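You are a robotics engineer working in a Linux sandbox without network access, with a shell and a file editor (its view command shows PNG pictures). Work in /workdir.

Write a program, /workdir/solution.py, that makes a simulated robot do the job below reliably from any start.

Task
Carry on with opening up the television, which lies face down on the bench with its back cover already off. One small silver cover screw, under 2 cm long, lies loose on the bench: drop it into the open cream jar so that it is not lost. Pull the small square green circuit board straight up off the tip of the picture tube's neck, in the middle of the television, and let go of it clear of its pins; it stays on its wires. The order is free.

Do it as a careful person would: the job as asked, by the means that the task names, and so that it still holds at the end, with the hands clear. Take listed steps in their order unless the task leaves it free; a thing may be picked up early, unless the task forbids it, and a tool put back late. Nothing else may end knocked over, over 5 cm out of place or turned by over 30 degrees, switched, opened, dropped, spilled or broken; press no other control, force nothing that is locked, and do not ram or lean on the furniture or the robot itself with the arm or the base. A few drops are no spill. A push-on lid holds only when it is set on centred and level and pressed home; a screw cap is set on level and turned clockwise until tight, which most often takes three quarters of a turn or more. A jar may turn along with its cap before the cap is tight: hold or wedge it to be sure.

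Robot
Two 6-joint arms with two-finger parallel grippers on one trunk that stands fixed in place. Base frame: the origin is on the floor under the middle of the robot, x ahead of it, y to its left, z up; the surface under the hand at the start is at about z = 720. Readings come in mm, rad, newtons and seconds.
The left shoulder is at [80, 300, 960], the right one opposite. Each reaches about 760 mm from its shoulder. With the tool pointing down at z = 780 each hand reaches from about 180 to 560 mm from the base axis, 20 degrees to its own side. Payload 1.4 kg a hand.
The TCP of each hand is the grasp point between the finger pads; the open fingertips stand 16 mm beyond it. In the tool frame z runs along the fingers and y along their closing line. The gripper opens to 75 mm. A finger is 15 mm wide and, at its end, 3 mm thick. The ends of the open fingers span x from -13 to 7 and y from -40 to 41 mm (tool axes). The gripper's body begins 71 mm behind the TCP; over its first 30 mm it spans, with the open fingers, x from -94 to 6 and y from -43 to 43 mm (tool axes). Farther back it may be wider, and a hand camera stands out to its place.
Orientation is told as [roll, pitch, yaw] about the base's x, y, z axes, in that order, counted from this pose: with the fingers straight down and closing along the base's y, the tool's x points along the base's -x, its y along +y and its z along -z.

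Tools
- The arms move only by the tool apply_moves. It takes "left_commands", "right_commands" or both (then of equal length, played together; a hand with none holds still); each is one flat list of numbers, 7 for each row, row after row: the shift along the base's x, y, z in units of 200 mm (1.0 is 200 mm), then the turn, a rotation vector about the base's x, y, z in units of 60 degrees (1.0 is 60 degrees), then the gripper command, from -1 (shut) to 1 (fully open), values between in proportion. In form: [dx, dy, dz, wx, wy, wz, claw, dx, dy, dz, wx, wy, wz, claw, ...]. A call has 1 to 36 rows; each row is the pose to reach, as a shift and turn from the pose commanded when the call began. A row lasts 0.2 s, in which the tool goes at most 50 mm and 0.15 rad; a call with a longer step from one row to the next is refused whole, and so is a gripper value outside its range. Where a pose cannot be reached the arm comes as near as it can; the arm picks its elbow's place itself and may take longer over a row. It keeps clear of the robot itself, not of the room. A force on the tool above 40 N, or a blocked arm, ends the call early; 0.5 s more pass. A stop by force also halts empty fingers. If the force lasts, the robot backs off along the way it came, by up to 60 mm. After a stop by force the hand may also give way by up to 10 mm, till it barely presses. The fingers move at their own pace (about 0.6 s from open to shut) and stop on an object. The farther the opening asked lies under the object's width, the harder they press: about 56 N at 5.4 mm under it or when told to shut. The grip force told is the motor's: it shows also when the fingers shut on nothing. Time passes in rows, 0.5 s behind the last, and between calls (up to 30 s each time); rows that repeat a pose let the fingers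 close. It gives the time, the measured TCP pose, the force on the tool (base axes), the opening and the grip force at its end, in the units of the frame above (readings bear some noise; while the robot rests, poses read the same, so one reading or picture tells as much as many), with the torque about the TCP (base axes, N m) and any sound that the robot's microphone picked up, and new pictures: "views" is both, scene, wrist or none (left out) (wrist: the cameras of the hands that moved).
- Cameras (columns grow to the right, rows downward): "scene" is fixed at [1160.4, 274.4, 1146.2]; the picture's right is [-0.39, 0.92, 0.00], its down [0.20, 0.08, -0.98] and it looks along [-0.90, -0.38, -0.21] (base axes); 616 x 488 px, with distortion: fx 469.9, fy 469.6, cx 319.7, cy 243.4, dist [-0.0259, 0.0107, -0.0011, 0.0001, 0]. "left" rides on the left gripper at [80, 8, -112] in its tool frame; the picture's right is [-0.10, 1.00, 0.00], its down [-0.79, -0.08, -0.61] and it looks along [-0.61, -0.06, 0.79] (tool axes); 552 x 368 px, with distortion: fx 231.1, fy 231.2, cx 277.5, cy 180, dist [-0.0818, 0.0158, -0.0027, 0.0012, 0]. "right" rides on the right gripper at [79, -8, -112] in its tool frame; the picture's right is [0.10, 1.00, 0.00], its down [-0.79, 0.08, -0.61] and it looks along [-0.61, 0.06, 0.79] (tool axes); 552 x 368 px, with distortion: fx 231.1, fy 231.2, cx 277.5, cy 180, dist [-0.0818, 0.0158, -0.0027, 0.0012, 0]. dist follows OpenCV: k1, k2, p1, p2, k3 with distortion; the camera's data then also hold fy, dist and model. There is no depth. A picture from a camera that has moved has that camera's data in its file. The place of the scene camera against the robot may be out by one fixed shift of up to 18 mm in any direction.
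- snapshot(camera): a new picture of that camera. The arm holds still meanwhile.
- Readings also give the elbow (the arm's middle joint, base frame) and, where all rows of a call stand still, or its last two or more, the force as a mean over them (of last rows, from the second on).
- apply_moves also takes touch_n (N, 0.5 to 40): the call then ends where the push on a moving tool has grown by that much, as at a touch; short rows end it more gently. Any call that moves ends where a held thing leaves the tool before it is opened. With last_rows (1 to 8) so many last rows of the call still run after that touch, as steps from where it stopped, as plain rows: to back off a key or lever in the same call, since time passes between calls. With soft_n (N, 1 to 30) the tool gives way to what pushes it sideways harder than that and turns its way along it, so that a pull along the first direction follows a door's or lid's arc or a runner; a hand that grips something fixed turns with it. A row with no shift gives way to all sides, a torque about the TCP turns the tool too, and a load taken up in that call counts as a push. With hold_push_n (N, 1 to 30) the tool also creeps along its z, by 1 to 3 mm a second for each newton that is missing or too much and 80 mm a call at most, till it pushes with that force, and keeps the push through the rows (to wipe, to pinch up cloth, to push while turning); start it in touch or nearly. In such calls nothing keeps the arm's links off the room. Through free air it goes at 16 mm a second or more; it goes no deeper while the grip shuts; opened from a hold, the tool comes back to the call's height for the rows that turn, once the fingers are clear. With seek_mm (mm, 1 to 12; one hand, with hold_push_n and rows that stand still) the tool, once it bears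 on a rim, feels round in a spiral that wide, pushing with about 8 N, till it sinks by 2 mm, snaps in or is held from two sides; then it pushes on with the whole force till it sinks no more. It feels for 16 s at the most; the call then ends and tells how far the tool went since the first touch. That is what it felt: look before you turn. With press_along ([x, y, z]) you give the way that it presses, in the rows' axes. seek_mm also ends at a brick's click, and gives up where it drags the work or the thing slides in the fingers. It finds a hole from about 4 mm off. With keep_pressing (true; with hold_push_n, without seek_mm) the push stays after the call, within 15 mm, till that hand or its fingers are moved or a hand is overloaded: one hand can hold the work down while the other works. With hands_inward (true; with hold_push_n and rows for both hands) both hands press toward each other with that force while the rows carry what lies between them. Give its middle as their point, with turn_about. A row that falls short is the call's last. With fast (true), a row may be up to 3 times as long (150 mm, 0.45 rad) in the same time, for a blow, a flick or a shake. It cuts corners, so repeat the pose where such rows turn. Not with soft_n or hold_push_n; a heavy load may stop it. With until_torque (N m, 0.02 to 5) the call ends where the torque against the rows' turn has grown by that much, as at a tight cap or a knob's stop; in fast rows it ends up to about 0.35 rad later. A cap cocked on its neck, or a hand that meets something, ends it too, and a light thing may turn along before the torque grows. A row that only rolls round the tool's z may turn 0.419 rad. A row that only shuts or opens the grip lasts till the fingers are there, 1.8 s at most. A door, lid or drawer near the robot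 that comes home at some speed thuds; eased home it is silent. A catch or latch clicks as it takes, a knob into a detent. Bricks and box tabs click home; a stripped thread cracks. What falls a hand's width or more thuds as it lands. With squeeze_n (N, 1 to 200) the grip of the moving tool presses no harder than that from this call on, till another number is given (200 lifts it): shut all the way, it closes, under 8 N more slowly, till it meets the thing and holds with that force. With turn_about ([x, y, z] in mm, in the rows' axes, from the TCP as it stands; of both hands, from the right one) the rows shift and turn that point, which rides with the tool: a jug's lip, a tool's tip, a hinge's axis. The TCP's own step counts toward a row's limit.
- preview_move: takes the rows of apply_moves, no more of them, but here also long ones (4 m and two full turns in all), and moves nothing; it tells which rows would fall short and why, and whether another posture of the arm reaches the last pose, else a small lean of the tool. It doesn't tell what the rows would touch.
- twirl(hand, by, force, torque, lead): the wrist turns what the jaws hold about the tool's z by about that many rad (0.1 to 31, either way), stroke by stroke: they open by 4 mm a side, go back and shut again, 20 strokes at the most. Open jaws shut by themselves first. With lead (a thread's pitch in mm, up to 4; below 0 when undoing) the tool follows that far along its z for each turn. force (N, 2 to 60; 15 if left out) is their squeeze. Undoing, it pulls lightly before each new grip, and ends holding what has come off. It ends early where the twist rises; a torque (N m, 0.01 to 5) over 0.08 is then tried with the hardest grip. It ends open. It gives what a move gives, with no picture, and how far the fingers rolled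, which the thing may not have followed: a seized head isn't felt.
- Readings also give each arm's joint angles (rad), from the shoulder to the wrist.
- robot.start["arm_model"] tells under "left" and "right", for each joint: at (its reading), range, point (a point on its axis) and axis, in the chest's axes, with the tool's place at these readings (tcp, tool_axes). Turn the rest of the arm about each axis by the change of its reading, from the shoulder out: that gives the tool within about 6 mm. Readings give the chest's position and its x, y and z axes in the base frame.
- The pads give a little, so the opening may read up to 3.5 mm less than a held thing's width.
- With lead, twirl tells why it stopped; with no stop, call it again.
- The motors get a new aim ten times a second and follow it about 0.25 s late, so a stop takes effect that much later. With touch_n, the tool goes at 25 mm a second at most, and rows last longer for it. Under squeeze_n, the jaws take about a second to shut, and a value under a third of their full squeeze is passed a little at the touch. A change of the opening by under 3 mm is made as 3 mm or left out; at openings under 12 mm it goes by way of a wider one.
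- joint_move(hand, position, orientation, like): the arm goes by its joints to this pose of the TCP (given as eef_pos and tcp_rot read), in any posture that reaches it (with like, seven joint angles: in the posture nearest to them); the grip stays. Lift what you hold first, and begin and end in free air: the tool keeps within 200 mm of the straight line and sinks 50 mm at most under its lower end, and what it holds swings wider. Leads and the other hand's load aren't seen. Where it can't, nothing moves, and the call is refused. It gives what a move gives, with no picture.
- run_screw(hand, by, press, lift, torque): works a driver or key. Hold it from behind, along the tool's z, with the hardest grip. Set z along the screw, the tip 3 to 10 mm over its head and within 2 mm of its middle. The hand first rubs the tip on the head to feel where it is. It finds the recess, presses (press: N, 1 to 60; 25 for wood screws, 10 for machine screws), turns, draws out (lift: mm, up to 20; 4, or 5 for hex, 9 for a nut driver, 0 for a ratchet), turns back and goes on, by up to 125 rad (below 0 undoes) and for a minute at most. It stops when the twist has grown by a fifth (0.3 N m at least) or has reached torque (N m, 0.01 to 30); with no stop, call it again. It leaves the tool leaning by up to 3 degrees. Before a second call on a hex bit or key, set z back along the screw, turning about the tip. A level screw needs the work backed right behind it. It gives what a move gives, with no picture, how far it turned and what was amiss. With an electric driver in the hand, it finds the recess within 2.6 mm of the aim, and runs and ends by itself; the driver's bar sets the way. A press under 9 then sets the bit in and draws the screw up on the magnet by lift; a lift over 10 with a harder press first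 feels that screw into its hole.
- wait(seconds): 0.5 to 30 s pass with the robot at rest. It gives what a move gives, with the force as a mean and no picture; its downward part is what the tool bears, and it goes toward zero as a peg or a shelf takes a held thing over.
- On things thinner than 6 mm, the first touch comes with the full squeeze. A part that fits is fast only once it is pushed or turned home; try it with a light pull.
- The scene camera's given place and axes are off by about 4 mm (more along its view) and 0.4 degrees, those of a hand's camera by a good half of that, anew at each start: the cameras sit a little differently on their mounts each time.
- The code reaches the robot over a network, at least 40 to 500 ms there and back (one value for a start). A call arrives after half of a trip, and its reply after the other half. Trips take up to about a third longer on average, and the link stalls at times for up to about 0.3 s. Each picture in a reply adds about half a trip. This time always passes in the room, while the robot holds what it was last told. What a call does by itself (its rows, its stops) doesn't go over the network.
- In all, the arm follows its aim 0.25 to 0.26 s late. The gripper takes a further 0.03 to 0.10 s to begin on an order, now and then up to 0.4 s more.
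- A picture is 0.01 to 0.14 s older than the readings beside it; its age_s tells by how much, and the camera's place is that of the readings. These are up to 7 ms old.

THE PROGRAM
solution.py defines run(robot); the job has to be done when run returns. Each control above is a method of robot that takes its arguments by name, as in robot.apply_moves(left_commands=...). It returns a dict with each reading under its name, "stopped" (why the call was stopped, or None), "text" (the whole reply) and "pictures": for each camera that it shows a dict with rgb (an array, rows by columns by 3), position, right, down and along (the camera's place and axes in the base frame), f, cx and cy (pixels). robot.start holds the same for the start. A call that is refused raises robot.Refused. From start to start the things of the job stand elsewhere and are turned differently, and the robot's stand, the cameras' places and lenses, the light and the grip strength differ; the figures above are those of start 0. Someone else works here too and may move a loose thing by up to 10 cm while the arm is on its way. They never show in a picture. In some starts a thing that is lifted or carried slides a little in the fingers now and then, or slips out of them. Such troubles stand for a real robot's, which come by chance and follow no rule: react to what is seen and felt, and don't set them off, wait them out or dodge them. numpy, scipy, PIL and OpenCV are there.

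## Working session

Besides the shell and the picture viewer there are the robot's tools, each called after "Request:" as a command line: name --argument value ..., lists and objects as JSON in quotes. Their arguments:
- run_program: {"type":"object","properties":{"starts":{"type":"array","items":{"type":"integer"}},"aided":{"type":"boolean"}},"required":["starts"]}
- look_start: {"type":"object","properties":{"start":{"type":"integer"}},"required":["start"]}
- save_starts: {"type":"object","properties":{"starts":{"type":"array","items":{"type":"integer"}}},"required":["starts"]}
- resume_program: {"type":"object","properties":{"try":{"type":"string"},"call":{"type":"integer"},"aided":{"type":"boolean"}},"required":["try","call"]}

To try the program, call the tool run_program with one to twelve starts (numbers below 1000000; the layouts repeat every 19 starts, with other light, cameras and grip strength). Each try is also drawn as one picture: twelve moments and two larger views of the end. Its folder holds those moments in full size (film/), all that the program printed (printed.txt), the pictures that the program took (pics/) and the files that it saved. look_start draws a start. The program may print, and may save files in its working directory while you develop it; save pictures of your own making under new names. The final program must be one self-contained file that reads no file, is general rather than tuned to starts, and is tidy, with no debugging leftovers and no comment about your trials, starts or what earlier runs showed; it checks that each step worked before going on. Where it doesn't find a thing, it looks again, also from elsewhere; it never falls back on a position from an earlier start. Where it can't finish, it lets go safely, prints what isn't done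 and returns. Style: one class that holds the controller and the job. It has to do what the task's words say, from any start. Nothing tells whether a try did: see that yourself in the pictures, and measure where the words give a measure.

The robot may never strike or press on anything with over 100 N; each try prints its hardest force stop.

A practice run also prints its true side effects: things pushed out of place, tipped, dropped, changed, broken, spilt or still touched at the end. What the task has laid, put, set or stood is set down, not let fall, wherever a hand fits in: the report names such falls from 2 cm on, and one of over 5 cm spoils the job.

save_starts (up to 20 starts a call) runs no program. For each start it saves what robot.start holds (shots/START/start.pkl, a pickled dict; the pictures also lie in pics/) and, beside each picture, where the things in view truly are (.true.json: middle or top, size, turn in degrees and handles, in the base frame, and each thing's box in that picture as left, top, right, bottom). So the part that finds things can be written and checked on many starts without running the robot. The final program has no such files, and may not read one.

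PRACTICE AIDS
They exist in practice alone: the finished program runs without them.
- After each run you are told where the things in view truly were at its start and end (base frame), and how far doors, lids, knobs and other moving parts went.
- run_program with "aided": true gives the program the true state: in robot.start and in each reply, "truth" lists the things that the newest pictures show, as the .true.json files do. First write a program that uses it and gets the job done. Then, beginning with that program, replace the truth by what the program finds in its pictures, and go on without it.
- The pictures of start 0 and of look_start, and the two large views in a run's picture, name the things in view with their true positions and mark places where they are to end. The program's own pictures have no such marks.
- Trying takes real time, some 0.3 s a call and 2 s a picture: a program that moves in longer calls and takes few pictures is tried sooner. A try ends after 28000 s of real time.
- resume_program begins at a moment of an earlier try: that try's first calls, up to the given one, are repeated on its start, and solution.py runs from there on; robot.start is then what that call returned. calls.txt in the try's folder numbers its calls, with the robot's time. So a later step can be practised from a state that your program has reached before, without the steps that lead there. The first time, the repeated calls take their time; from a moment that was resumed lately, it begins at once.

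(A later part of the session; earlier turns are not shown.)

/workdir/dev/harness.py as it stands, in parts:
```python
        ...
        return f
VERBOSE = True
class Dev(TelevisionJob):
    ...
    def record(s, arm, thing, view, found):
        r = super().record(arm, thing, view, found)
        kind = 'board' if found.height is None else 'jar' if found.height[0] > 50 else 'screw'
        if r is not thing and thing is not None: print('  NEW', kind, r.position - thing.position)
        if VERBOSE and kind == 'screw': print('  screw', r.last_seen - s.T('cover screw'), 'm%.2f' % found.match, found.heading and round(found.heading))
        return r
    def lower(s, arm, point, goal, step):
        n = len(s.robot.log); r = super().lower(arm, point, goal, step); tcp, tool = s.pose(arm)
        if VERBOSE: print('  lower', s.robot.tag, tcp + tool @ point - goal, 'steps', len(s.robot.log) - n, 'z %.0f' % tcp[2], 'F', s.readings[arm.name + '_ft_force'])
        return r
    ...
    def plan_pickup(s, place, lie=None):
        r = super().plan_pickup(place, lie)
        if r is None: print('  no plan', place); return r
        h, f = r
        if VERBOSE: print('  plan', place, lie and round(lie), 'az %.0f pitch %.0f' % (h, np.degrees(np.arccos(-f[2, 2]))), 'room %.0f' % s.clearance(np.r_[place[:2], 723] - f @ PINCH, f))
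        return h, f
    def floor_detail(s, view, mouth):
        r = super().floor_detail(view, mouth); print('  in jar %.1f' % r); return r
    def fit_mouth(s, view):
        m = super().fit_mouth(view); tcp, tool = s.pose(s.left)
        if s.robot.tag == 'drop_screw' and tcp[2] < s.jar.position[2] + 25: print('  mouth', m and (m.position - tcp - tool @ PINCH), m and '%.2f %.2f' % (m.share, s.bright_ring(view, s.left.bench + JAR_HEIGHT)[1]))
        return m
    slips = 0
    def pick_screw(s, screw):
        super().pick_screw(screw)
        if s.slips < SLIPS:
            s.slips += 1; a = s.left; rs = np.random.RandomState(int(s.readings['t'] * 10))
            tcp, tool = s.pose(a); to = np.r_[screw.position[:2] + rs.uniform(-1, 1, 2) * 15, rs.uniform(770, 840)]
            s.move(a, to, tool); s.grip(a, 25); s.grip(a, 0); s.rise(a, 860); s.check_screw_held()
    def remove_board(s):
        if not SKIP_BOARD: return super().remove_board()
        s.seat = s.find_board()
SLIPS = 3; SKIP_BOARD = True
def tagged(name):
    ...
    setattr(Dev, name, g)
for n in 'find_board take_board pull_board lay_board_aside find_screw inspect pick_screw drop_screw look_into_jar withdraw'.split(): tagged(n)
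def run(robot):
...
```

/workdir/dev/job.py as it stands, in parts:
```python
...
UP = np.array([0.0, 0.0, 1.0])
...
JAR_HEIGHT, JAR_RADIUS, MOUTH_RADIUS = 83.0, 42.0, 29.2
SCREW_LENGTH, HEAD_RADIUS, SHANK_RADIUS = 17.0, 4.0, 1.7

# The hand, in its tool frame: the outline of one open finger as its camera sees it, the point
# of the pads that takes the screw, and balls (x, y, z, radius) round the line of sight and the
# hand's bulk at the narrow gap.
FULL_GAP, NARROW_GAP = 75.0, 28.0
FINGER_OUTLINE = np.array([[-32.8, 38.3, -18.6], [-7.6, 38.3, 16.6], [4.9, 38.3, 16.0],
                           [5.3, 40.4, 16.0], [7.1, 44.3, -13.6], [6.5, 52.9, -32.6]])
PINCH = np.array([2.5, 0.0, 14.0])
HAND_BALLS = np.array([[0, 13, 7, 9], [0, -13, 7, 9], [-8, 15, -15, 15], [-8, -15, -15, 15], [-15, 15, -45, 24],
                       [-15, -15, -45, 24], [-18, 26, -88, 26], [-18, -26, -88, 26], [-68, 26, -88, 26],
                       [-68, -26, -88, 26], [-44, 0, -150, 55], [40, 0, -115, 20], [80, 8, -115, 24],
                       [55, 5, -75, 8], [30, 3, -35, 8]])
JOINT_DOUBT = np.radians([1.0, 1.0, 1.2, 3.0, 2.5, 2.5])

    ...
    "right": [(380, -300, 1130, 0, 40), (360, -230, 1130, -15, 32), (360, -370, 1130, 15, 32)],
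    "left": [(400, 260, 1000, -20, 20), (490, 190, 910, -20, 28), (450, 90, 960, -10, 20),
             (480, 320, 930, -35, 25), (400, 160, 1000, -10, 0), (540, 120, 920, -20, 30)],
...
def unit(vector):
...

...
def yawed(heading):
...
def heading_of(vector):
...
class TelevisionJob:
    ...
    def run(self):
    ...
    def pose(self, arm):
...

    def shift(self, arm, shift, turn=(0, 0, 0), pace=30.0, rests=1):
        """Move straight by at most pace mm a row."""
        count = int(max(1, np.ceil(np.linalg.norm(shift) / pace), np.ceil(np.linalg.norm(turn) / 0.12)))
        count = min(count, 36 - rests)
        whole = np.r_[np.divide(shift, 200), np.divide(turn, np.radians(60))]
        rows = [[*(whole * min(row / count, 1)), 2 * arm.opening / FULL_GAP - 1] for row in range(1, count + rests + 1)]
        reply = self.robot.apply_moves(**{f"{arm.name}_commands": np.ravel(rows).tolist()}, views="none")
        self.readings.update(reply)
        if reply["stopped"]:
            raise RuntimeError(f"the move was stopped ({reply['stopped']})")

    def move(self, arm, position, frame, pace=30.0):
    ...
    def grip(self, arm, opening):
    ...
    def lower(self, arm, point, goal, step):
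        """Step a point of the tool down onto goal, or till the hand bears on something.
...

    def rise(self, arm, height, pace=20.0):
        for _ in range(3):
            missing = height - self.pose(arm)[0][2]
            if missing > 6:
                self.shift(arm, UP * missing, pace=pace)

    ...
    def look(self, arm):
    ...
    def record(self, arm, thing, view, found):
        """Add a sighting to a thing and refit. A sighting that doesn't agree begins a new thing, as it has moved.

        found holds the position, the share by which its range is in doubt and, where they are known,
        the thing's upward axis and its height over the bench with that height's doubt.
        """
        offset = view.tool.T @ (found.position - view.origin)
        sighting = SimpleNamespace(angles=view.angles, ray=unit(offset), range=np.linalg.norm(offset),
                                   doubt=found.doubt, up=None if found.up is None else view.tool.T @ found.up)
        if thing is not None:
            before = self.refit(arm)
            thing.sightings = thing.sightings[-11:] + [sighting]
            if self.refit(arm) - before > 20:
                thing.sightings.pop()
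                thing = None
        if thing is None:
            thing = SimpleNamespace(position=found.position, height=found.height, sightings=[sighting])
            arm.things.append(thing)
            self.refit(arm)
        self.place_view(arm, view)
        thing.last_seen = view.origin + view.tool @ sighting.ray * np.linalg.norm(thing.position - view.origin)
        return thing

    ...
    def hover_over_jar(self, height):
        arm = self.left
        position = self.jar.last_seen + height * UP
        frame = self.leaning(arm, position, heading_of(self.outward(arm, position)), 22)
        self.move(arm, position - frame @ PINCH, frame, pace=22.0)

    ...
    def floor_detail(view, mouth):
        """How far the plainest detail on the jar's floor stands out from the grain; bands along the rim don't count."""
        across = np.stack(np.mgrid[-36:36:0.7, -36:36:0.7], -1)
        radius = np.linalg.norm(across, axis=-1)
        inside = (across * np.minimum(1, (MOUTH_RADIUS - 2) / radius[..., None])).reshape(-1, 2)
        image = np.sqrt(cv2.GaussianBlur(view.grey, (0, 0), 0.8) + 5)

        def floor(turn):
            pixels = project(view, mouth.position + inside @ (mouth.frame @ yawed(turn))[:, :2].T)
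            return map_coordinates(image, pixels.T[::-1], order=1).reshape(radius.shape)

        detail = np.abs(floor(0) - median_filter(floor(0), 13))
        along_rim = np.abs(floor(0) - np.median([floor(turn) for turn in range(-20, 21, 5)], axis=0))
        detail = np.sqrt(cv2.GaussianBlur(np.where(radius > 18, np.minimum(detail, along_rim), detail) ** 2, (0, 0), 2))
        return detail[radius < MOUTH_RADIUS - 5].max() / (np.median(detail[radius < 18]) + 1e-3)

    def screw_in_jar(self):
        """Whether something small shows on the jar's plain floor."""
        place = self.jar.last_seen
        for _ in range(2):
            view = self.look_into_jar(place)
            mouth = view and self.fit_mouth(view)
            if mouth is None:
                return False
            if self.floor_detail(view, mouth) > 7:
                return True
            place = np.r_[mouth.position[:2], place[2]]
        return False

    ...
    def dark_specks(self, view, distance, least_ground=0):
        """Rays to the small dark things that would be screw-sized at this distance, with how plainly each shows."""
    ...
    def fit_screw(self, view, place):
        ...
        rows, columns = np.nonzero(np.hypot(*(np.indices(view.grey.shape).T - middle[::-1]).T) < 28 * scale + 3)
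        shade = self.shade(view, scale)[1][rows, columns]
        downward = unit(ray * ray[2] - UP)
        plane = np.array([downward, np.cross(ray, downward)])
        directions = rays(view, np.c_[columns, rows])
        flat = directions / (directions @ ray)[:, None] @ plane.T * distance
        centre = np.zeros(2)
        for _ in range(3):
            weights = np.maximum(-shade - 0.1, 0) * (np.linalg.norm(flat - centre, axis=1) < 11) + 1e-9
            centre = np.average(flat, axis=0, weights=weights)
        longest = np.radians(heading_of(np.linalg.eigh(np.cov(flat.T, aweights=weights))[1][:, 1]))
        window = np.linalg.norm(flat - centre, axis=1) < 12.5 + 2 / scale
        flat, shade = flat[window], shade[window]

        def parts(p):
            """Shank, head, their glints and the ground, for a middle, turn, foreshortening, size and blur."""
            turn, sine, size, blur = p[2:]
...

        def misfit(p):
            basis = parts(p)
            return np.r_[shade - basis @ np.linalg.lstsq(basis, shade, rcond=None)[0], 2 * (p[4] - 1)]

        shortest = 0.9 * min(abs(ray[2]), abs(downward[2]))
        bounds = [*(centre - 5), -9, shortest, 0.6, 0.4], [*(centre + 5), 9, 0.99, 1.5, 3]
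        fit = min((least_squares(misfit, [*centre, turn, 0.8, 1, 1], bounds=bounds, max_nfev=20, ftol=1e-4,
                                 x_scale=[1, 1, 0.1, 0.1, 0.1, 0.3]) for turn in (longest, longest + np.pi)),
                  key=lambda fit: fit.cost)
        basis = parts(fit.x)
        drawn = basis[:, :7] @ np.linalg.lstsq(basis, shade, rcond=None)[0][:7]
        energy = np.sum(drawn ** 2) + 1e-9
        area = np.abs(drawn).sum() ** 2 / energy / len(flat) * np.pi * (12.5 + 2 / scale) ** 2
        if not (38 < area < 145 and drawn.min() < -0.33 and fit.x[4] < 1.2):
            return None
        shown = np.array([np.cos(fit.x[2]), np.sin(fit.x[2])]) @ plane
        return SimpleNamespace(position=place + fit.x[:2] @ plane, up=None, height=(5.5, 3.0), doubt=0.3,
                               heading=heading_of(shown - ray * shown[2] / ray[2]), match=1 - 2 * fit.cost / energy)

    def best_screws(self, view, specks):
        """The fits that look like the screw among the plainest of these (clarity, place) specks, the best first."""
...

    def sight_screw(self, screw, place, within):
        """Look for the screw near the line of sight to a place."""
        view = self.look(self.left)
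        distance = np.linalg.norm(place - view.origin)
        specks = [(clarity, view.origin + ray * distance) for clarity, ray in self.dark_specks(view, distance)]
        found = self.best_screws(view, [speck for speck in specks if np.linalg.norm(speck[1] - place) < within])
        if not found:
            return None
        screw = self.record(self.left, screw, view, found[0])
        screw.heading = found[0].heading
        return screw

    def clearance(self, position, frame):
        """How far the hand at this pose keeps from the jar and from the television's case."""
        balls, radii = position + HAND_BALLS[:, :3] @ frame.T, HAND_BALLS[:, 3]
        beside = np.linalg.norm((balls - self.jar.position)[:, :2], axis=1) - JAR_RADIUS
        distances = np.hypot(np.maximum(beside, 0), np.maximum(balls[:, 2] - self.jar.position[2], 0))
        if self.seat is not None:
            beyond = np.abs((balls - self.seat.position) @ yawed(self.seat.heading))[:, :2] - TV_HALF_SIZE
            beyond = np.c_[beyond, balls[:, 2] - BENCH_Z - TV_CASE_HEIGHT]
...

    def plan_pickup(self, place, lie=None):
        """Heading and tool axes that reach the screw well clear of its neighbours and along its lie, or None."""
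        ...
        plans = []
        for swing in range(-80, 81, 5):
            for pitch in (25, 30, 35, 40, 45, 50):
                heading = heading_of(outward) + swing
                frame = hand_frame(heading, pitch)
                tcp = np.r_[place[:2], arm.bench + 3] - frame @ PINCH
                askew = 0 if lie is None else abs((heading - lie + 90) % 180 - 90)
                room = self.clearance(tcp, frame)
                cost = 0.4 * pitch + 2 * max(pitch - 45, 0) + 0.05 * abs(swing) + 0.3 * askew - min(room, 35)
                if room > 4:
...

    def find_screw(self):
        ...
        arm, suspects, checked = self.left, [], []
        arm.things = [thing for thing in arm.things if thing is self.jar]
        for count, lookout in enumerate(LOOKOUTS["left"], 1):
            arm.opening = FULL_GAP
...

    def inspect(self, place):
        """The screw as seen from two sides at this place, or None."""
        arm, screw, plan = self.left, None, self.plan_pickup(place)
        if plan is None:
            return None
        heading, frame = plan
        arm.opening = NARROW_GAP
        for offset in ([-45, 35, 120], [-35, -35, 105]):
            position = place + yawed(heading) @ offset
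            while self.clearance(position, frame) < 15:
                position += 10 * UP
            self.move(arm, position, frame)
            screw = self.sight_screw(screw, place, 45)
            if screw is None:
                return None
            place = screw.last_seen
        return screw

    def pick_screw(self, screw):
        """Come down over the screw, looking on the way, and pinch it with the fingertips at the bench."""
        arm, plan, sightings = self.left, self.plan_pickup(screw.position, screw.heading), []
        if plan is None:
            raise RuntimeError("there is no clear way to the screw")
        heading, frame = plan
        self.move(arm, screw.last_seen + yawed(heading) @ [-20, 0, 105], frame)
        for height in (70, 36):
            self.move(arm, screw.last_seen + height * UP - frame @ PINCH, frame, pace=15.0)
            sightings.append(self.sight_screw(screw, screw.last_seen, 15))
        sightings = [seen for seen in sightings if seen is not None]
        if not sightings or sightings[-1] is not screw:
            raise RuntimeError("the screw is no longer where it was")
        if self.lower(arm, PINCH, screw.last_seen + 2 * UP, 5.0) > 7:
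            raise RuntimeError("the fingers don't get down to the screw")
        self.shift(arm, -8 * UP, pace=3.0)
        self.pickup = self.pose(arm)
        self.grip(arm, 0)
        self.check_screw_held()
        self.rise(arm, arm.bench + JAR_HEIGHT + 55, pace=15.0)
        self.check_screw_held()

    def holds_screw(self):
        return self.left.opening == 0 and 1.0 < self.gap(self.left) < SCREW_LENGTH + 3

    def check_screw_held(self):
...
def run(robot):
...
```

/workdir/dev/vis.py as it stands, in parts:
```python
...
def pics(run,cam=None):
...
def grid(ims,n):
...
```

View /workdir/dev/a.png

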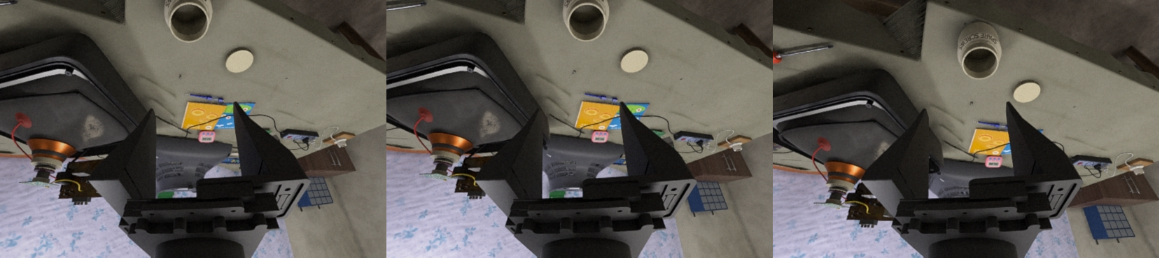

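```bash
cd /workdir/dev; cat > t13.py <<'E'
from vis import pics,grid,proj
import numpy as np,cv2,glob,sys,pickle
from job import *
from multiprocessing import Pool
class Fake:
    Refused=KeyError
    def snapshot(s,camera): return {'pictures':{camera:s.p}}
def do(run):
    A=pics('../runs/'+run);F=Fake();F.start=A[0][3];J=TelevisionJob(F);out=[]
    for t,c,p,r in A[3:]:
        if c!='left': continue
        F.p=p;J.readings.update(r);v=J.look(J.left)
        T={x['name']:x for x in r.get('truth',[])}.get('cover screw')
        if not T or t in('drop_screw','look_into_jar'): continue
        X=np.array(T['centre']);d=np.linalg.norm(X-v.origin)
        c=[(k,v.origin+ray*d) for k,ray in J.dark_specks(v,d)];c=[k for k in c if np.linalg.norm(k[1]-X)<d*.2 and k[0]>6]
        f=J.best_screws(v,c)
        if not f: continue
        e=np.degrees(np.arcsin(unit(f[0].position-v.origin)[2])-np.arcsin(unit(X-v.origin)[2]))
        out.append('%s%d:%+.1f'%(t[0],np.degrees(np.arccos(-v.tool[2,2])),e))
    return run[-2:]+' '+' '.join(out)
print('\n'.join(Pool(2).map(do,sys.argv[1:])))
E
python t13.py 012_start64 012_start66 012_start69 012_start72 011_start60 011_start62 011_start63 010_start45 010_start55
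```

```text
64 f19:-2.5 f26:-2.7 i23:-2.6 i23:-2.0 p22:-1.6 p22:-0.7 f18:-2.9 f26:-3.1 i22:-2.8 i22:-1.9 p23:-1.8 p24:-1.7 f17:+3.7 f27:-3.3 i24:-2.6 i23:-4.4 p26:-2.6 p26:-2.7 f20:-3.0 f28:-3.0 i26:-2.3 i26:-0.7 p26:-1.8 p27:-2.0 f22:-3.2 f29:-3.5 i24:-2.2 i24:-0.9 p26:-1.7 p27:-2.0 f22:-2.9 f28:-3.0 i24:-2.8 i25:-1.6 p25:-2.3 p26:-2.0
66 f19:+0.5 f28:+0.8 i29:+1.2 i30:+0.7 p24:+1.2 p24:+1.7 f27:+0.1 i25:+0.3 i25:-0.4 p40:-0.1 p40:-0.2 f27:+0.4 i30:+1.0 i29:+0.0 p34:+0.1 p35:+0.6 f28:+0.2 i30:+0.6 i29:+0.4 p29:+0.1 p29:-0.2 f28:+0.1 i30:+0.5 i30:-0.5 p34:+0.8 p35:+0.6 f27:+0.2 i30:+0.5 i30:-0.2 p39:+0.4 p40:+0.4
69 f29:+0.3 i35:+0.6 i34:+1.2 p35:+0.9 p35:+1.4 f19:+0.1 f27:-0.1 i36:+0.2 i35:+0.5 p44:+0.1 p45:+0.4 f20:-0.1 f28:+0.1 i35:+0.5 i34:+0.7 p45:+0.3 p45:+0.5 f20:+0.2 f29:+0.2 i34:+0.4 i34:+1.0 p45:+0.3 p45:+1.3 f20:+0.1 f28:+0.2 i35:+0.6 i35:+0.9 p45:+1.1 f20:+0.1 f28:-0.1 i39:+0.4 i40:+1.1 p45:+1.4
72 f19:-2.4 f25:-2.8 i21:-2.0 i20:-1.9 p20:-0.7 p21:-0.6 f17:-2.9 f23:-3.1 i21:-2.4 i21:-1.9 p21:-0.2 p22:-0.6 f16:-2.5 f25:-3.2 i21:-2.0 i21:-1.6 p20:-0.1 p21:-0.1 f14:+10.2 f25:-2.8 i21:-2.1 i21:-1.8 p26:-0.4
60 f19:+0.4 f28:+0.8 i40:+1.4 i41:+1.4 p40:+1.6 p40:+1.6
62 f19:-1.6 f25:-1.5 i43:-1.1 i41:-0.9 p42:-1.0 p43:-1.4
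63 f19:+1.2 f28:+1.2 i41:+2.1 i39:-0.4 p40:+0.5 p41:+0.8
45 f19:-2.5 f27:-2.7 i23:-2.4 i23:-1.9 p22:-1.7 p23:-1.6
55 f19:-1.2 f27:-1.7 i37:-2.2 i38:-1.8 p36:-1.0 p37:-1.2 f18:-1.3 f26:-2.0 i36:-2.0 i36:-1.8 p37:-1.1 p36:-1.2 f18:-1.3 f26:-2.0 i35:-2.1 i35:-1.3 p37:-1.3 p36:-1.1 f19:-1.2 f26:-1.8 i36:-2.0 i36:-1.4 p37:-0.9 p36:-0.8 f19:-1.2 f26:-2.1 i35:-1.8 i36:-1.6 p35:-0.9 f19:-1.3 f26:-2.2 i36:-2.0 i36:-1.9 f16:-2.8
```

```bash
cd /workdir/dev; python - <<'E'
s=open('job.py').read()
def rep(a,b,n=1):
    global s
    assert s.count(a)==n,(a,s.count(a))
    s=s.replace(a,b)
def between(a,b,new):
    global s
    i=s.index(a);j=s.index(b,i);s=s[:i]+new+s[j:]
rep("FULL_GAP, NARROW_GAP = 75.0, 28.0","FULL_GAP, NARROW_GAP = 75.0, 38.0")
rep("[[0, 13, 7, 9], [0, -13, 7, 9], [-8, 15, -15, 15], [-8, -15, -15, 15], [-15, 15, -45, 24],\n                       [-15, -15, -45, 24]","[[0, 17, 7, 9], [0, -17, 7, 9], [-8, 18, -15, 15], [-8, -18, -15, 15], [-15, 18, -45, 24],\n                       [-15, -18, -45, 24]")
between('    "left": [(400','}\n','''    "left": [(370, 260, 950, -20, 28), (480, 190, 910, -20, 30), (420, 100, 940, -10, 28),
             (300, 210, 920, -15, 28), (470, 330, 930, -35, 30), (540, 120, 920, -20, 32)],
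''')
rep('''JOINT_DOUBT =''','''
# The doubt in each joint's reading, and the least pitch at which the hand's weight takes up the wrist's play.
LEAST_PITCH = 28
JOINT_DOUBT =''')
rep("position)), 22)","position)), LEAST_PITCH)")
rep("for pitch in (25, 30, 35, 40, 45, 50):","for pitch in range(LEAST_PITCH, 49, 4):")
rep("cost = 0.4 * pitch + 2 * max(pitch - 45, 0) + 0.05","cost = 0.6 * pitch + 0.05")
rep("pace=30.0, rests=1):","pace=30.0, rests=1, **options):")
rep('''np.ravel(rows).tolist()}, views="none")''','''np.ravel(rows).tolist()}, views="none", **options)''')
between("        lag = 0\n","    def rise",'''        lag, lowest = 0, self.pose(arm)[0][2]
        for _ in range(40):
            tcp, tool = self.pose(arm)
            error = goal - tcp - tool @ point
            if error[2] > -1 or lag > 14:
                break
            drop = np.clip(-error[2], 2.5, step)
            self.shift(arm, [*0.6 * error[:2] * (lag < 7), -drop], pace=4.0)
            gained = max(0, lowest - self.pose(arm)[0][2])
            lag, lowest = max(0, 0.9 * lag + drop - gained), lowest - gained
        return -error[2]

''')
rep('''weights = np.maximum(-shade - 0.1, 0) *''','''weights = np.maximum(np.abs(shade) - 0.1, 0) *''')
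rep('''x_scale=[1, 1, 0.1, 0.1, 0.1, 0.3]) for turn in (longest, longest + np.pi)),''','''x_scale=[1, 1, 0.1, 0.1, 0.1, 0.3]) for turn in longest + np.arange(4) * np.pi / 2),''')
rep('''heading=heading_of(shown - ray * shown[2] / ray[2]), match''','''heading=heading_of(shown - ray * shown[2] / ray[2]), x=fit.x, match''')
between("    def sight_screw","    def clearance",'''    def screw_near(self, view, place, within):
        """The best fit near the line of sight to a place, or None."""
        distance = np.linalg.norm(place - view.origin)
        specks = [(clarity, view.origin + ray * distance) for clarity, ray in self.dark_specks(view, distance)]
        found = self.best_screws(view, [speck for speck in specks if np.linalg.norm(speck[1] - place) < within])
        return found[0] if found else None

    def sight_screw(self, screw, place, within):
        """Look for the screw near a place. A standing screw seems to point at the camera from every side."""
        view = self.look(self.left)
        found = self.screw_near(view, place, within)
        if found is None:
            return None
        screw = self.record(self.left, screw, view, found)
        upright = abs((found.heading - heading_of(view.origin - found.position) + 180) % 360 - 180) < 9
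        screw.standing = upright and (len(screw.sightings) == 1 or screw.standing)
        screw.heading = found.heading
        return screw

''')
rep('''        arm.things = [thing for thing in arm.things if thing is self.jar]
''','''        arm.things, self.jar = [], None
''')
rep("self.plan_pickup(screw.position, screw.heading), []","self.plan_pickup(screw.position, None if screw.standing else screw.heading), []")
between("        if self.lower(arm, PINCH, screw.last_seen + 2","        self.pickup = self.pose",'''        if self.lower(arm, PINCH, screw.last_seen + 5 * UP, 6.0) > 7:
            raise RuntimeError("the fingers don't get down to the screw")
        self.settle_on_screw(screw)
''')
rep("    def holds_screw(self):",'''    def settle_on_screw(self, screw):
        """Rest the fingertips on the bench and slide them till the screw shows between them."""
        arm, error = self.left, np.zeros(3)
        for _ in range(5):
            self.shift(arm, 0.8 * error, pace=2.0, rests=8, hold_push_n=1.5, press_along=[0, 0, -1])
            view, (tcp, tool) = self.look(arm), self.pose(arm)
            aim = tcp + tool @ PINCH + 5.5 * screw.standing * UP
            found = self.screw_near(view, aim, 12)
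            if found is None:
                return
            ray = found.position - view.origin
            error = np.clip(view.origin + ray * (aim[2] - view.origin[2]) / min(ray[2], -1) - aim, -12, 12)
            if np.linalg.norm(error) < 3 + 2 * screw.standing:
                return

    def holds_screw(self):''')
open('job.py','w').write(s)

h=open('harness.py').read()
h=h.replace("""        if VERBOSE and kind == 'screw': print('  screw', r.last_seen - s.T('cover screw'), 'm%.2f' % found.match, found.heading and round(found.heading))
""","""        if VERBOSE and kind == 'screw': print('  s%+d' % ((found.heading - heading_of(view.origin - found.position) + 180) % 360 - 180), end='')
""")
h=h.replace("    slips = 0","""    def screw_near(s, view, place, within):
        f = super().screw_near(view, place, within)
        if s.robot.tag == 'settle_on_screw':
            tcp, tool = s.pose(s.left); msg = None
            if f:
                ray = f.position - view.origin; e = view.origin + ray * (place[2] - view.origin[2]) / ray[2] - place
                msg = (e @ yawed(heading_of(tool[:, 2])))[:2], 'turn %d sine %.2f size %.2f m %.2f' % ((np.degrees(f.x[2]) + 180) % 360 - 180, f.x[3], f.x[4], f.match)
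            print('   low', 'z %.1f' % (tcp + tool @ PINCH)[2], 'Fz', s.readings['left_ft_force'][2], msg)
        return f
    def settle_on_screw(s, screw):
        print('   standing', screw.standing, s.T('cover screw')[2], screw.last_seen - s.T('cover screw')); super().settle_on_screw(screw)
    slips = 0""")
h=h.replace("pick_screw drop_screw","pick_screw settle_on_screw drop_screw")
h=h.replace("        if VERBOSE: print('  plan'","        if VERBOSE and s.robot.tag != 'inspect': print('  plan'")
h=h.replace("        if VERBOSE: print('  lower'","        if VERBOSE and r > 3: print('  lower'")
h=h.replace("SLIPS = 3","SLIPS = 2")
open('harness.py','w').write(h)
E
cat job.py harness.py > ../solution.py
```

```text
(no output)
```

Request:
run_program --starts '[66,69]' --aided true

```text
start 66: the program ran to its end; ended at 156 s after 105 calls; force stops 0; side effects: none; picture: runs/013_start66/film.png
truly, at the start (base frame, mm): cover screw middle [580.0, 85.0, 728.0], turned -45.0 degrees; screw jar top [472.0, 223.0, 724.0], turned 82.0 degrees; tube neck board middle [507.0, -305.0, 987.0], turned -104.0 degrees; cream plastic jar middle [472.0, 223.0, 761.0], turned 82.0 degrees; cross-head screwdriver middle [229.0, -213.0, 733.0], turned 69.0 degrees; tube television middle [526.0, -310.0, 878.0], turned -104.0 degrees; amber lighter middle [139.0, -402.0, 725.0], turned 71.0 degrees; jar lid middle [601.0, 247.0, 727.0], turned -135.0 degrees; neck board wires middle [586.0, -335.0, 979.0]; charger circuit board middle [153.0, -516.0, 730.0], turned -160.0 degrees; glue tube middle [186.0, -546.0, 734.0], turned -70.0 degrees; red battery middle [250.0, -577.0, 725.0], turned 28.0 degrees; glue tube cap middle [130.0, -567.0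, 745.0], turned -70.0 degrees; long circuit board middle [139.0, -568.0, 731.0], turned 168.0 degrees; insulating tape roll middle [303.0, -635.0, 729.0], turned -135.0 degrees; hot-melt glue stick middle [116.0, -588.0, 725.0], turned 108.0 degrees
truly, at the end (base frame, mm): cover screw middle [471.0, 222.0, 727.0], turned 140.0 degrees; screw jar top [472.0, 223.0, 724.0], turned 82.0 degrees; tube neck board middle [507.0, -305.0, 987.0], turned -104.0 degrees; cream plastic jar middle [472.0, 223.0, 761.0], turned 82.0 degrees; neck board wires middle [586.0, -335.0, 979.0]; jar lid middle [601.0, 247.0, 727.0], turned -135.0 degrees; tube television middle [526.0, -310.0, 878.0], turned -104.0 degrees; blue mains tester middle [700.0, 113.0, 727.0], turned -132.0 degrees; cross-head screwdriver middle [229.0, -213.0, 733.0], turned 69.0 degrees
truly, parts that move: yellow notebook cover turns from 0 (shut) to 180 (open) degrees: -0 at the start, -0 to -0 on the way, -0 at the end; blue notebook cover turns from 0 (shut) to 180 (open) degrees: -0 at the start, -0 to -0 on the way, -0 at the end
  s-1  s+0  plan [590.6  79.4 726.3] None az -13 pitch 28 room 42
  s+0  s-3   standing True 728.0 [10.4 -4.9 -1.8]
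   low z 726.6 Fz 5.6 None
  #28 grip 6.4 59.8
  #33 grip 0.0 41.6
left hand: the screw is not in the fingers
  s-119  s-141  plan [573.6  61.6 724.5] 27 az 20 pitch 28 room 42
  s-170  s+85   standing False 723.0 [-3.4 -4.6  2.4]
   low z 727.1 Fz 4.9 (array([-11.7,  -7.6]), 'turn -90 sine 0.86 size 0.99 m 0.57')
   low z 727.2 Fz 6.2 (array([-11.9,  -7.6]), 'turn -91 sine 0.93 size 0.94 m 0.72')
   low z 727.8 Fz 5.3 None
  #61 grip 6.2 60.0
  #65 pick_screw ['heard: thud']
  #66 grip 0.0 44.9
left hand: the screw is not in the fingers
  s-108  s-134  plan [588.4  74.3 725.5] 43 az 22 pitch 32 room 52
  s-153  s-144   standing False 723.0 [-4.5 -5.3  3.6]
   low z 726.8 Fz 4.6 None
  #89 grip 6.4 60.0
  mouth [-6.   1.8  6.7] 0.88 0.38
  in jar 12.1
t 155.9 calls 106

start 69: the program ran to its end; ended at 198 s after 126 calls; force stops 0; side effects: none; picture: runs/013_start69/film.png
truly, at the start (base frame, mm): cover screw middle [615.0, 49.0, 728.0], turned -45.0 degrees; screw jar top [407.0, 93.0, 724.0], turned -77.0 degrees; tube neck board middle [542.0, -340.0, 987.0], turned -104.0 degrees; tube television middle [561.0, -345.0, 878.0], turned -104.0 degrees; cross-head screwdriver middle [264.0, -249.0, 733.0], turned 69.0 degrees; cream plastic jar middle [407.0, 93.0, 761.0], turned -77.0 degrees; neck board wires middle [621.0, -370.0, 979.0]; lighter spark wheel middle [183.0, -400.0, 725.0], turned to 0.0 degrees (shut 0.0, open 360.0); jar lid middle [636.0, 212.0, 727.0], turned -135.0 degrees; amber lighter middle [174.0, -437.0, 725.0], turned 71.0 degrees; charger circuit board middle [188.0, -552.0, 730.0], turned -160.0 degrees; hot-melt glue stick middle [151.0, -623.0, 725.0], turned 108.0 degrees; blue mains tester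 middle [735.0, 77.0, 727.0], turned -132.0 degrees
truly, at the end (base frame, mm): tube neck board middle [542.0, -340.0, 987.0], turned -104.0 degrees; cream plastic jar middle [407.0, 93.0, 761.0], turned -77.0 degrees; neck board wires middle [621.0, -370.0, 979.0]; jar lid middle [636.0, 212.0, 727.0], turned -135.0 degrees; tube television middle [561.0, -345.0, 878.0], turned -104.0 degrees; cross-head screwdriver middle [264.0, -249.0, 733.0], turned 69.0 degrees
truly, parts that move: lighter spark wheel turns from 0 (shut) to 360 (open) degrees: 0 at the start, 0 to 0 on the way, 0 at the end; yellow notebook cover turns from 0 (shut) to 180 (open) degrees: -0 at the start, -0 to -0 on the way, -0 at the end; blue notebook cover turns from 0 (shut) to 180 (open) degrees: -0 at the start, -0 to -0 on the way, -0 at the end; timer second key slides from 0 (shut) to 2 (open) mm: -0 at the start, -0 to -0 on the way, -0 at the end; timer minute key slides from 0 (shut) to 2 (open) mm: -0 at the start, -0 to -0 on the way, -0 at the end; timer start key slides from 0 (shut) to 2 (open) mm: -0 at the start, -0 to -0 on the way, -0 at the end
  s+0  s-1  plan [616.   40.7 727.3] None az -35 pitch 36 room 43
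  s-2  s-1   standing True 728.0 [10.5 -1.5 -1.5]
   low z 724.8 Fz 3.9 None
  #28 grip 6.4 59.8
  #33 grip 0.0 41.6
left hand: the screw is not in the fingers
  s-63  s+96  plan [627.   32.6 725.8] -110 az -70 pitch 48 room 107
  s-46  s-41   standing False 723.0 [-0.2 -3.5  2.7]
   low z 725.6 Fz 4.9 (array([-6.7,  0.6]), 'turn 73 sine 0.72 size 0.97 m 0.88')
   low z 725.3 Fz 5.6 (array([-12.2,  -0.9]), 'turn -105 sine 0.58 size 1.02 m 0.84')
   low z 724.9 Fz 6.2 None
  #64 grip 2.2 59.8
  #69 grip 0.0 44.5
left hand: the screw is not in the fingers
  s+39  s+27  plan [638.1  48.  725.6] -167 az 11 pitch 44 room 42
  s+174   standing False 723.0 [-2.3 -3.3  2.9]
   low z 725.1 Fz 6.4 None
  #91 grip 2.2 60.0
  mouth [-1.2  2.7  6.2] 0.88 0.40
  in jar 6.0
  in jar 4.8
The screw was let go inside the jar's mouth and isn't on the bench, but doesn't show in the jar.
t 197.4 calls 127
```

```bash
cd /workdir/dev; cat > t14.py <<'E'
from vis import pics,grid,proj
import numpy as np,cv2,glob,sys
ims=[]
for run in sys.argv[1:]:
    for t,c,p,r in pics('../runs/'+run,'left'):
        if t=='settle_on_screw': ims.append(cv2.resize(np.ascontiguousarray(p['rgb'][105:195,215:345,::-1]),None,fx=1.8,fy=1.8,interpolation=cv2.INTER_CUBIC))
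        if t=='look_into_jar' and 'J' in run+'J'*run.endswith('69'): ims.append(p['rgb'][:162,160:394,::-1])
cv2.imwrite('a.png',grid(ims,6))
E
python t14.py 013_start66 013_start69
```

```text
(no output)
```

View /workdir/dev/a.png

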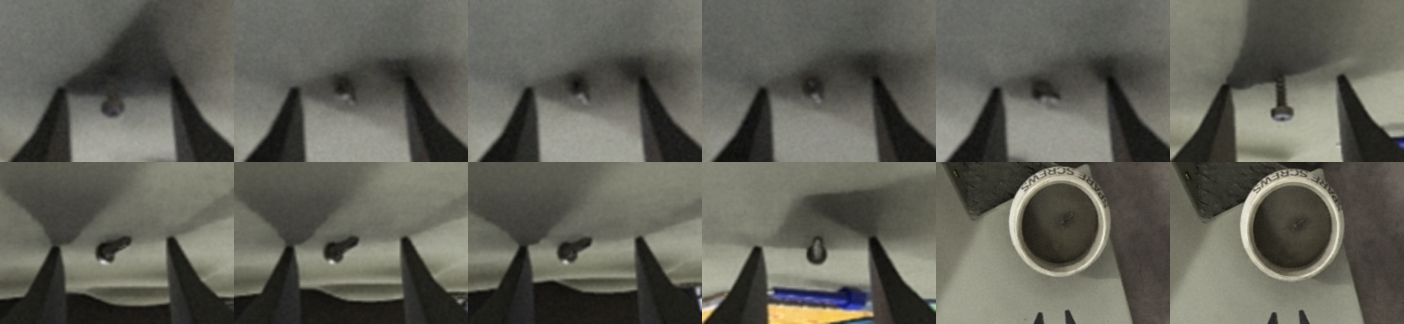

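```bash
cd /workdir/dev; python - <<'E'
s=open('job.py').read()
def rep(a,b,n=1):
    global s
    assert s.count(a)==n,(a,s.count(a))
    s=s.replace(a,b)
def between(a,b,new):
    global s
    i=s.index(a);j=s.index(b,i);s=s[:i]+new+s[j:]
rep("SCREW_LENGTH, HEAD_RADIUS, SHANK_RADIUS = 17.0, 4.0, 1.7\n","SCREW_LENGTH, HEAD_RADIUS, SHANK_RADIUS = 17.0, 4.0, 1.7\nSTANDING_MIDDLE, LYING_MIDDLE = 8.5, 3.0\n")
rep("PINCH = np.array([2.5, 0.0, 14.0])","PINCH, PINCH_HEIGHT = np.array([2.5, 0.0, 14.0]), 3.0")
rep("np.r_[place[:2], arm.bench + 3]","np.r_[place[:2], arm.bench + PINCH_HEIGHT]")
rep('''        thing.last_seen = view.origin''','''        thing.seen_from = view.origin
        thing.last_seen = view.origin''')
rep('''heading=heading_of(shown - ray * shown[2] / ray[2]), x=fit.x, match=1 - 2 * fit.cost / energy)''','''heading=heading_of(shown - ray * shown[2] / ray[2]), match=1 - 2 * fit.cost / energy,
                               upright=np.cos(fit.x[2]) > np.cos(np.radians(11)))''')
between("    def sight_screw","    def clearance","")
between("    def inspect(self","    def holds_screw",'''    def inspect(self, place):
        """The screw as seen from two sides at this place, or None. It stands if it shows upright from both."""
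        arm, plan, screw, fits = self.left, self.plan_pickup(place), None, []
        if plan is None:
            return None
        heading, frame = plan
        arm.opening = NARROW_GAP
        for offset in ([-45, 35, 120], [-35, -35, 105]):
            position = place + yawed(heading) @ offset
            while self.clearance(position, frame) < 15:
                position += 10 * UP
            self.move(arm, position, frame)
            view = self.look(arm)
            fits.append(self.screw_near(view, place, 45))
            if fits[-1] is None:
                return None
            screw = self.record(arm, screw, view, fits[-1])
            place = screw.last_seen
        standing = all(fit.upright for fit in fits)
        screw.height = STANDING_MIDDLE if standing else LYING_MIDDLE, 1.5
        screw.lie = None if standing else max(fits, key=lambda fit: fit.match).heading
        return screw

    def pick_screw(self, screw):
        """Come down over the screw, looking on the way, and pinch it with the fingertips on the bench."""
        arm, plan, seen = self.left, self.plan_pickup(screw.position, screw.lie), None
        if plan is None:
            raise RuntimeError("there is no clear way to the screw")
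        heading, frame = plan
        self.move(arm, screw.last_seen + yawed(heading) @ [-20, 0, 105], frame)
        for height in (70, 36):
            self.move(arm, screw.last_seen + height * UP - frame @ PINCH, frame, pace=15.0)
            view = self.look(arm)
            found = self.screw_near(view, screw.last_seen, 15)
            if found is not None:
                seen = self.record(arm, screw, view, found)
        if seen is not screw:
            raise RuntimeError("the screw is no longer where it was")
        self.settle_on_screw(screw)
        self.pickup = self.pose(arm)
        self.grip(arm, 0)
        self.check_screw_held()
        self.rise(arm, arm.bench + JAR_HEIGHT + 55, pace=15.0)
        self.check_screw_held()

    def settle_on_screw(self, screw):
        """Rest the fingertips on the bench astride the screw.

        The touch tells the bench's height, and so how far along the last line of sight the screw is.
        If the fingertips are off that place, they are set down again.
        """
        arm, goal, sight, error = self.left, screw.last_seen, screw.last_seen - screw.seen_from, None
        for _ in range(3):
            if error is not None:
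                self.shift(arm, [*error, 24], pace=8.0)
            if self.lower(arm, PINCH, goal + 4 * UP, 6.0) > 8:
                raise RuntimeError("the fingers don't get down to the screw")
            self.shift(arm, np.zeros(3), rests=8, hold_push_n=1.5, press_along=[0, 0, -1])
            tcp, tool = self.pose(arm)
            pinch = tcp + tool @ PINCH
            goal = goal + sight / sight[2] * (pinch[2] - PINCH_HEIGHT + screw.height[0] - goal[2])
            error = (goal - pinch)[:2]
            if np.linalg.norm(error) < (5 if screw.lie is None else 3):
                return

''')
rep("return detail[radius < MOUTH_RADIUS - 5].max()","return detail[radius < MOUTH_RADIUS - 7].max()")
rep("self.floor_detail(view, mouth) > 7","self.floor_detail(view, mouth) > 4.5")
open('job.py','w').write(s)

h=open('harness.py').read()
i=h.index("    def screw_near");j=h.index("    slips = 0")
h=h[:i]+'''    def shift(s, arm, *a, **k):
        super().shift(arm, *a, **k)
        if 'hold_push_n' in k:
            tcp, tool = s.pose(arm); p = tcp + tool @ PINCH; w = s.screw; d = w.last_seen - w.seen_from
            g = w.last_seen + d / d[2] * (p[2] - PINCH_HEIGHT + w.height[0] - w.last_seen[2])
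            print('   touch dz %.1f Fz %.0f err' % (g[2] - w.last_seen[2], s.readings['left_ft_force'][2]), ((g - p) @ yawed(heading_of(tool[:, 2])))[:2])
            if LOW: s.look(arm)
    def settle_on_screw(s, screw):
        s.screw = screw; super().settle_on_screw(screw)
'''+h[j:]
h=h.replace("VERBOSE = True","VERBOSE = True; LOW = True")
h=h.replace("print('  s%+d' % ((found.heading - heading_of(view.origin - found.position) + 180) % 360 - 180), end='')","print(' %s%d' % ('U' if found.upright else 'L', found.heading % 180), end='')")
open('harness.py','w').write(h)
E
cat job.py harness.py > ../solution.py
```

```text
(no output)
```

Request:
run_program --starts '[64,66,69]'

```text
start 64: the program ran to its end; ended at 168 s after 122 calls; force stops 0; side effects: none; picture: runs/014_start64/film.png
truly, at the start (base frame, mm): cover screw middle [580.0, 156.0, 728.0], turned -45.0 degrees; tube neck board middle [507.0, -234.0, 987.0], turned -104.0 degrees; cream plastic jar middle [423.0, 255.0, 761.0], turned -107.0 degrees; cross-head screwdriver middle [229.0, -143.0, 733.0], turned 69.0 degrees; amber lighter middle [139.0, -331.0, 725.0], turned 71.0 degrees; tube television middle [526.0, -239.0, 878.0], turned -104.0 degrees; charger circuit board middle [153.0, -446.0, 730.0], turned -160.0 degrees; glue tube middle [186.0, -475.0, 734.0], turned -70.0 degrees; jar lid middle [601.0, 318.0, 727.0], turned -135.0 degrees; red battery middle [250.0, -507.0, 725.0], turned 28.0 degrees; neck board wires middle [586.0, -264.0, 979.0]; glue tube cap middle [130.0, -496.0, 745.0], turned -70.0 degrees; long circuit board middle [139.0, -498.0, 731.0], turned 168.0 degrees; insulating tape roll middle [303.0, -564.0, 729.0], turned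 -135.0 degrees; paper tape roll middle [239.0, -574.0, 726.0], turned -115.0 degrees; hot-melt glue stick middle [116.0, -517.0, 725.0], turned 108.0 degrees
truly, at the end (base frame, mm): cover screw middle [423.0, 258.0, 727.0], turned 72.0 degrees; screw jar top [423.0, 255.0, 724.0], turned -107.0 degrees; tube neck board middle [507.0, -234.0, 987.0], turned -104.0 degrees; cream plastic jar middle [423.0, 255.0, 761.0], turned -107.0 degrees; neck board wires middle [586.0, -264.0, 979.0]; jar lid middle [601.0, 318.0, 727.0], turned -135.0 degrees; tube television middle [526.0, -239.0, 878.0], turned -104.0 degrees; blue mains tester middle [700.0, 183.0, 727.0], turned -132.0 degrees; cross-head screwdriver middle [229.0, -143.0, 733.0], turned 69.0 degrees
truly, parts that move: yellow notebook cover turns from 0 (shut) to 180 (open) degrees: -0 at the start, -0 to -0 on the way, -0 at the end; blue notebook cover turns from 0 (shut) to 180 (open) degrees: -0 at the start, -0 to -0 on the way, -0 at the end; timer start key slides from 0 (shut) to 2 (open) mm: -0 at the start, -0 to -0 on the way, -0 at the end; timer second key slides from 0 (shut) to 2 (open) mm: -0 at the start, -0 to -0 on the way, -0 at the end; timer minute key slides from 0 (shut) to 2 (open) mm: -0 at the start, -0 to -0 on the way, -0 at the end
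 U169 U13  plan [596.4 153.  726.5] None az 5 pitch 28 room 42
 U0 U0   touch dz 2.1 Fz 5 err [-1.9 -0.9]
  #29 grip 6.7 53.9
  #34 grip 0.0 37.3
left hand: the screw is not in the fingers
 L94 L94  plan [595.9 174.1 724.7] 94 az -68 pitch 28 room 62
 L94 L97   touch dz 1.3 Fz 6 err [-1.   0.2]
  #58 grip 6.2 54.8
  #63 grip 0.0 41.0
left hand: the screw is not in the fingers
 L102  NEW screw [-33.9 -20.3  -0. ]
 L98  plan [567.  102.7 736.8] 102 az 9 pitch 28 room 27
left hand: the screw is no longer where it was
 L97 L95  plan [606.2 167.7 724.4] 96 az -69 pitch 32 room 71
 L95 L96   touch dz 3.0 Fz 4 err [-6.7 -2.4]
   touch dz 3.2 Fz 5 err [-0.9  1.7]
  #106 grip 6.2 55.5
  mouth [-4.5  0.3  6.7] 0.90 0.37
  in jar 8.2
t 167.9 calls 123

start 66: the program ran to its end; ended at 173 s after 117 calls; force stops 0; side effects: none; picture: runs/014_start66/film.png
truly, at the start (base frame, mm): cover screw middle [580.0, 85.0, 728.0], turned -45.0 degrees; screw jar top [472.0, 223.0, 724.0], turned 82.0 degrees; tube neck board middle [507.0, -305.0, 987.0], turned -104.0 degrees; cream plastic jar middle [472.0, 223.0, 761.0], turned 82.0 degrees; cross-head screwdriver middle [229.0, -213.0, 733.0], turned 69.0 degrees; tube television middle [526.0, -310.0, 878.0], turned -104.0 degrees; amber lighter middle [139.0, -402.0, 725.0], turned 71.0 degrees; jar lid middle [601.0, 247.0, 727.0], turned -135.0 degrees; neck board wires middle [586.0, -335.0, 979.0]; charger circuit board middle [153.0, -516.0, 730.0], turned -160.0 degrees; glue tube middle [186.0, -546.0, 734.0], turned -70.0 degrees; red battery middle [250.0, -577.0, 725.0], turned 28.0 degrees; glue tube cap middle [130.0, -567.0, 745.0], turned -70.0 degrees; long circuit board middle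 [139.0, -568.0, 731.0], turned 168.0 degrees; insulating tape roll middle [303.0, -635.0, 729.0], turned -135.0 degrees; hot-melt glue stick middle [116.0, -588.0, 725.0], turned 108.0 degrees
truly, at the end (base frame, mm): cover screw middle [464.0, 249.0, 727.0], turned 27.0 degrees; screw jar top [472.0, 223.0, 724.0], turned 82.0 degrees; tube neck board middle [507.0, -305.0, 987.0], turned -104.0 degrees; cream plastic jar middle [472.0, 223.0, 761.0], turned 82.0 degrees; neck board wires middle [586.0, -335.0, 979.0]; jar lid middle [601.0, 247.0, 727.0], turned -135.0 degrees; tube television middle [526.0, -310.0, 878.0], turned -104.0 degrees; blue mains tester middle [700.0, 113.0, 727.0], turned -132.0 degrees; cross-head screwdriver middle [229.0, -213.0, 733.0], turned 69.0 degrees
truly, parts that move: yellow notebook cover turns from 0 (shut) to 180 (open) degrees: -0 at the start, -0 to -0 on the way, -0 at the end; blue notebook cover turns from 0 (shut) to 180 (open) degrees: -0 at the start, -0 to -0 on the way, -0 at the end; timer start key slides from 0 (shut) to 2 (open) mm: -0 at the start, -0 to -0 on the way, -0 at the end; timer second key slides from 0 (shut) to 2 (open) mm: -0 at the start, -0 to -0 on the way, -0 at the end; timer minute key slides from 0 (shut) to 2 (open) mm: -0 at the start, -0 to -0 on the way, -0 at the end
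 U153 U179  plan [589.4  79.1 726.2] None az -13 pitch 28 room 43
 U164 U159   touch dz 5.2 Fz 5 err [-6.1  0.6]
   touch dz 5.6 Fz 5 err [ 1.3 -0.9]
  #31 grip 6.6 59.5
  #35 pick_screw ['heard: thud']
  #36 grip 0.0 45.9
left hand: the screw is not in the fingers
 L86 L89  plan [604.2  79.6 725. ] 90 az -77 pitch 44 room 40
 L88 L67   touch dz 3.0 Fz 5 err [-7.  -0.5]
   touch dz 3.7 Fz 4 err [-3.4  2.3]
   touch dz 3.6 Fz 4 err [-0.2  1.1]
  #64 grip 6.4 59.8
  #69 grip 0.0 41.6
left hand: the screw is not in the fingers
 L79 L84  plan [603.2  62.7 724.7] -96 az -79 pitch 44 room 37
 L80 L50   touch dz 3.4 Fz 6 err [-7.8 -1.5]
   touch dz 3.9 Fz 5 err [-4.6  2.1]
   touch dz 3.7 Fz 5 err [-0.7  2.4]
  #101 grip 6.2 60.4
  mouth [-6.8 -0.9  6.6] 0.90 0.38
  in jar 5.5
t 172.9 calls 118

start 69: the program ran to its end; ended at 199 s after 130 calls; force stops 0; side effects: none; picture: runs/014_start69/film.png
truly, at the start (base frame, mm): cover screw middle [615.0, 49.0, 728.0], turned -45.0 degrees; screw jar top [407.0, 93.0, 724.0], turned -77.0 degrees; tube neck board middle [542.0, -340.0, 987.0], turned -104.0 degrees; tube television middle [561.0, -345.0, 878.0], turned -104.0 degrees; cross-head screwdriver middle [264.0, -249.0, 733.0], turned 69.0 degrees; cream plastic jar middle [407.0, 93.0, 761.0], turned -77.0 degrees; neck board wires middle [621.0, -370.0, 979.0]; lighter spark wheel middle [183.0, -400.0, 725.0], turned to 0.0 degrees (shut 0.0, open 360.0); jar lid middle [636.0, 212.0, 727.0], turned -135.0 degrees; amber lighter middle [174.0, -437.0, 725.0], turned 71.0 degrees; charger circuit board middle [188.0, -552.0, 730.0], turned -160.0 degrees; hot-melt glue stick middle [151.0, -623.0, 725.0], turned 108.0 degrees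; blue mains tester middle [735.0, 77.0, 727.0], turned -132.0 degrees
truly, at the end (base frame, mm): cover screw middle [375.0, 100.0, 727.0], turned -136.0 degrees; screw jar top [407.0, 93.0, 724.0], turned -77.0 degrees; tube neck board middle [542.0, -340.0, 987.0], turned -104.0 degrees; cream plastic jar middle [407.0, 93.0, 761.0], turned -77.0 degrees; neck board wires middle [621.0, -370.0, 979.0]; jar lid middle [636.0, 212.0, 727.0], turned -135.0 degrees; tube television middle [561.0, -345.0, 878.0], turned -104.0 degrees; cross-head screwdriver middle [264.0, -249.0, 733.0], turned 69.0 degrees
truly, parts that move: lighter spark wheel turns from 0 (shut) to 360 (open) degrees: 0 at the start, 0 to 0 on the way, 0 at the end; yellow notebook cover turns from 0 (shut) to 180 (open) degrees: -0 at the start, -0 to -0 on the way, -0 at the end; blue notebook cover turns from 0 (shut) to 180 (open) degrees: -0 at the start, -0 to -0 on the way, -0 at the end; timer start key slides from 0 (shut) to 2 (open) mm: -0 at the start, -0 to -0 on the way, -0 at the end; timer second key slides from 0 (shut) to 2 (open) mm: -0 at the start, -0 to -0 on the way, -0 at the end; timer minute key slides from 0 (shut) to 2 (open) mm: -0 at the start, -0 to -0 on the way, -0 at the end
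 U132 U155  plan [615.9  40.4 726.9] None az -30 pitch 36 room 36
 U147 U146   touch dz -0.4 Fz 4 err [4.  1.7]
  #28 grip 6.4 60.0
  #33 grip 0.0 41.4
left hand: the screw is not in the fingers
 L54 L56  plan [620.2  29.1 725.8] 55 az 14 pitch 44 room 41
 L63 L68   touch dz 2.3 Fz 6 err [-4.7  0.8]
   touch dz 2.5 Fz 5 err [-1.7 -1.1]
  #59 grip 0.0 46.0
left hand: the screw is not in the fingers
 L114 L116  plan [617.7  37.8 726.4] 117 az -60 pitch 40 room 100
 L114   touch dz 1.2 Fz 6 err [-2.5  1.3]
  #83 grip 6.4 60.0
  #88 grip 0.0 46.3
left hand: the screw is not in the fingers
 L116 L118  plan [620.1  34.6 726. ] 117 az -60 pitch 40 room 102
 U114   touch dz 0.3 Fz 5 err [-2.6 -1.7]
   touch dz 0.7 Fz 5 err [0.3 1.4]
  #115 grip 6.7 59.9
  mouth [-3.   6.5  7.3] 0.85 0.38
  in jar 5.2
t 198.5 calls 131
```

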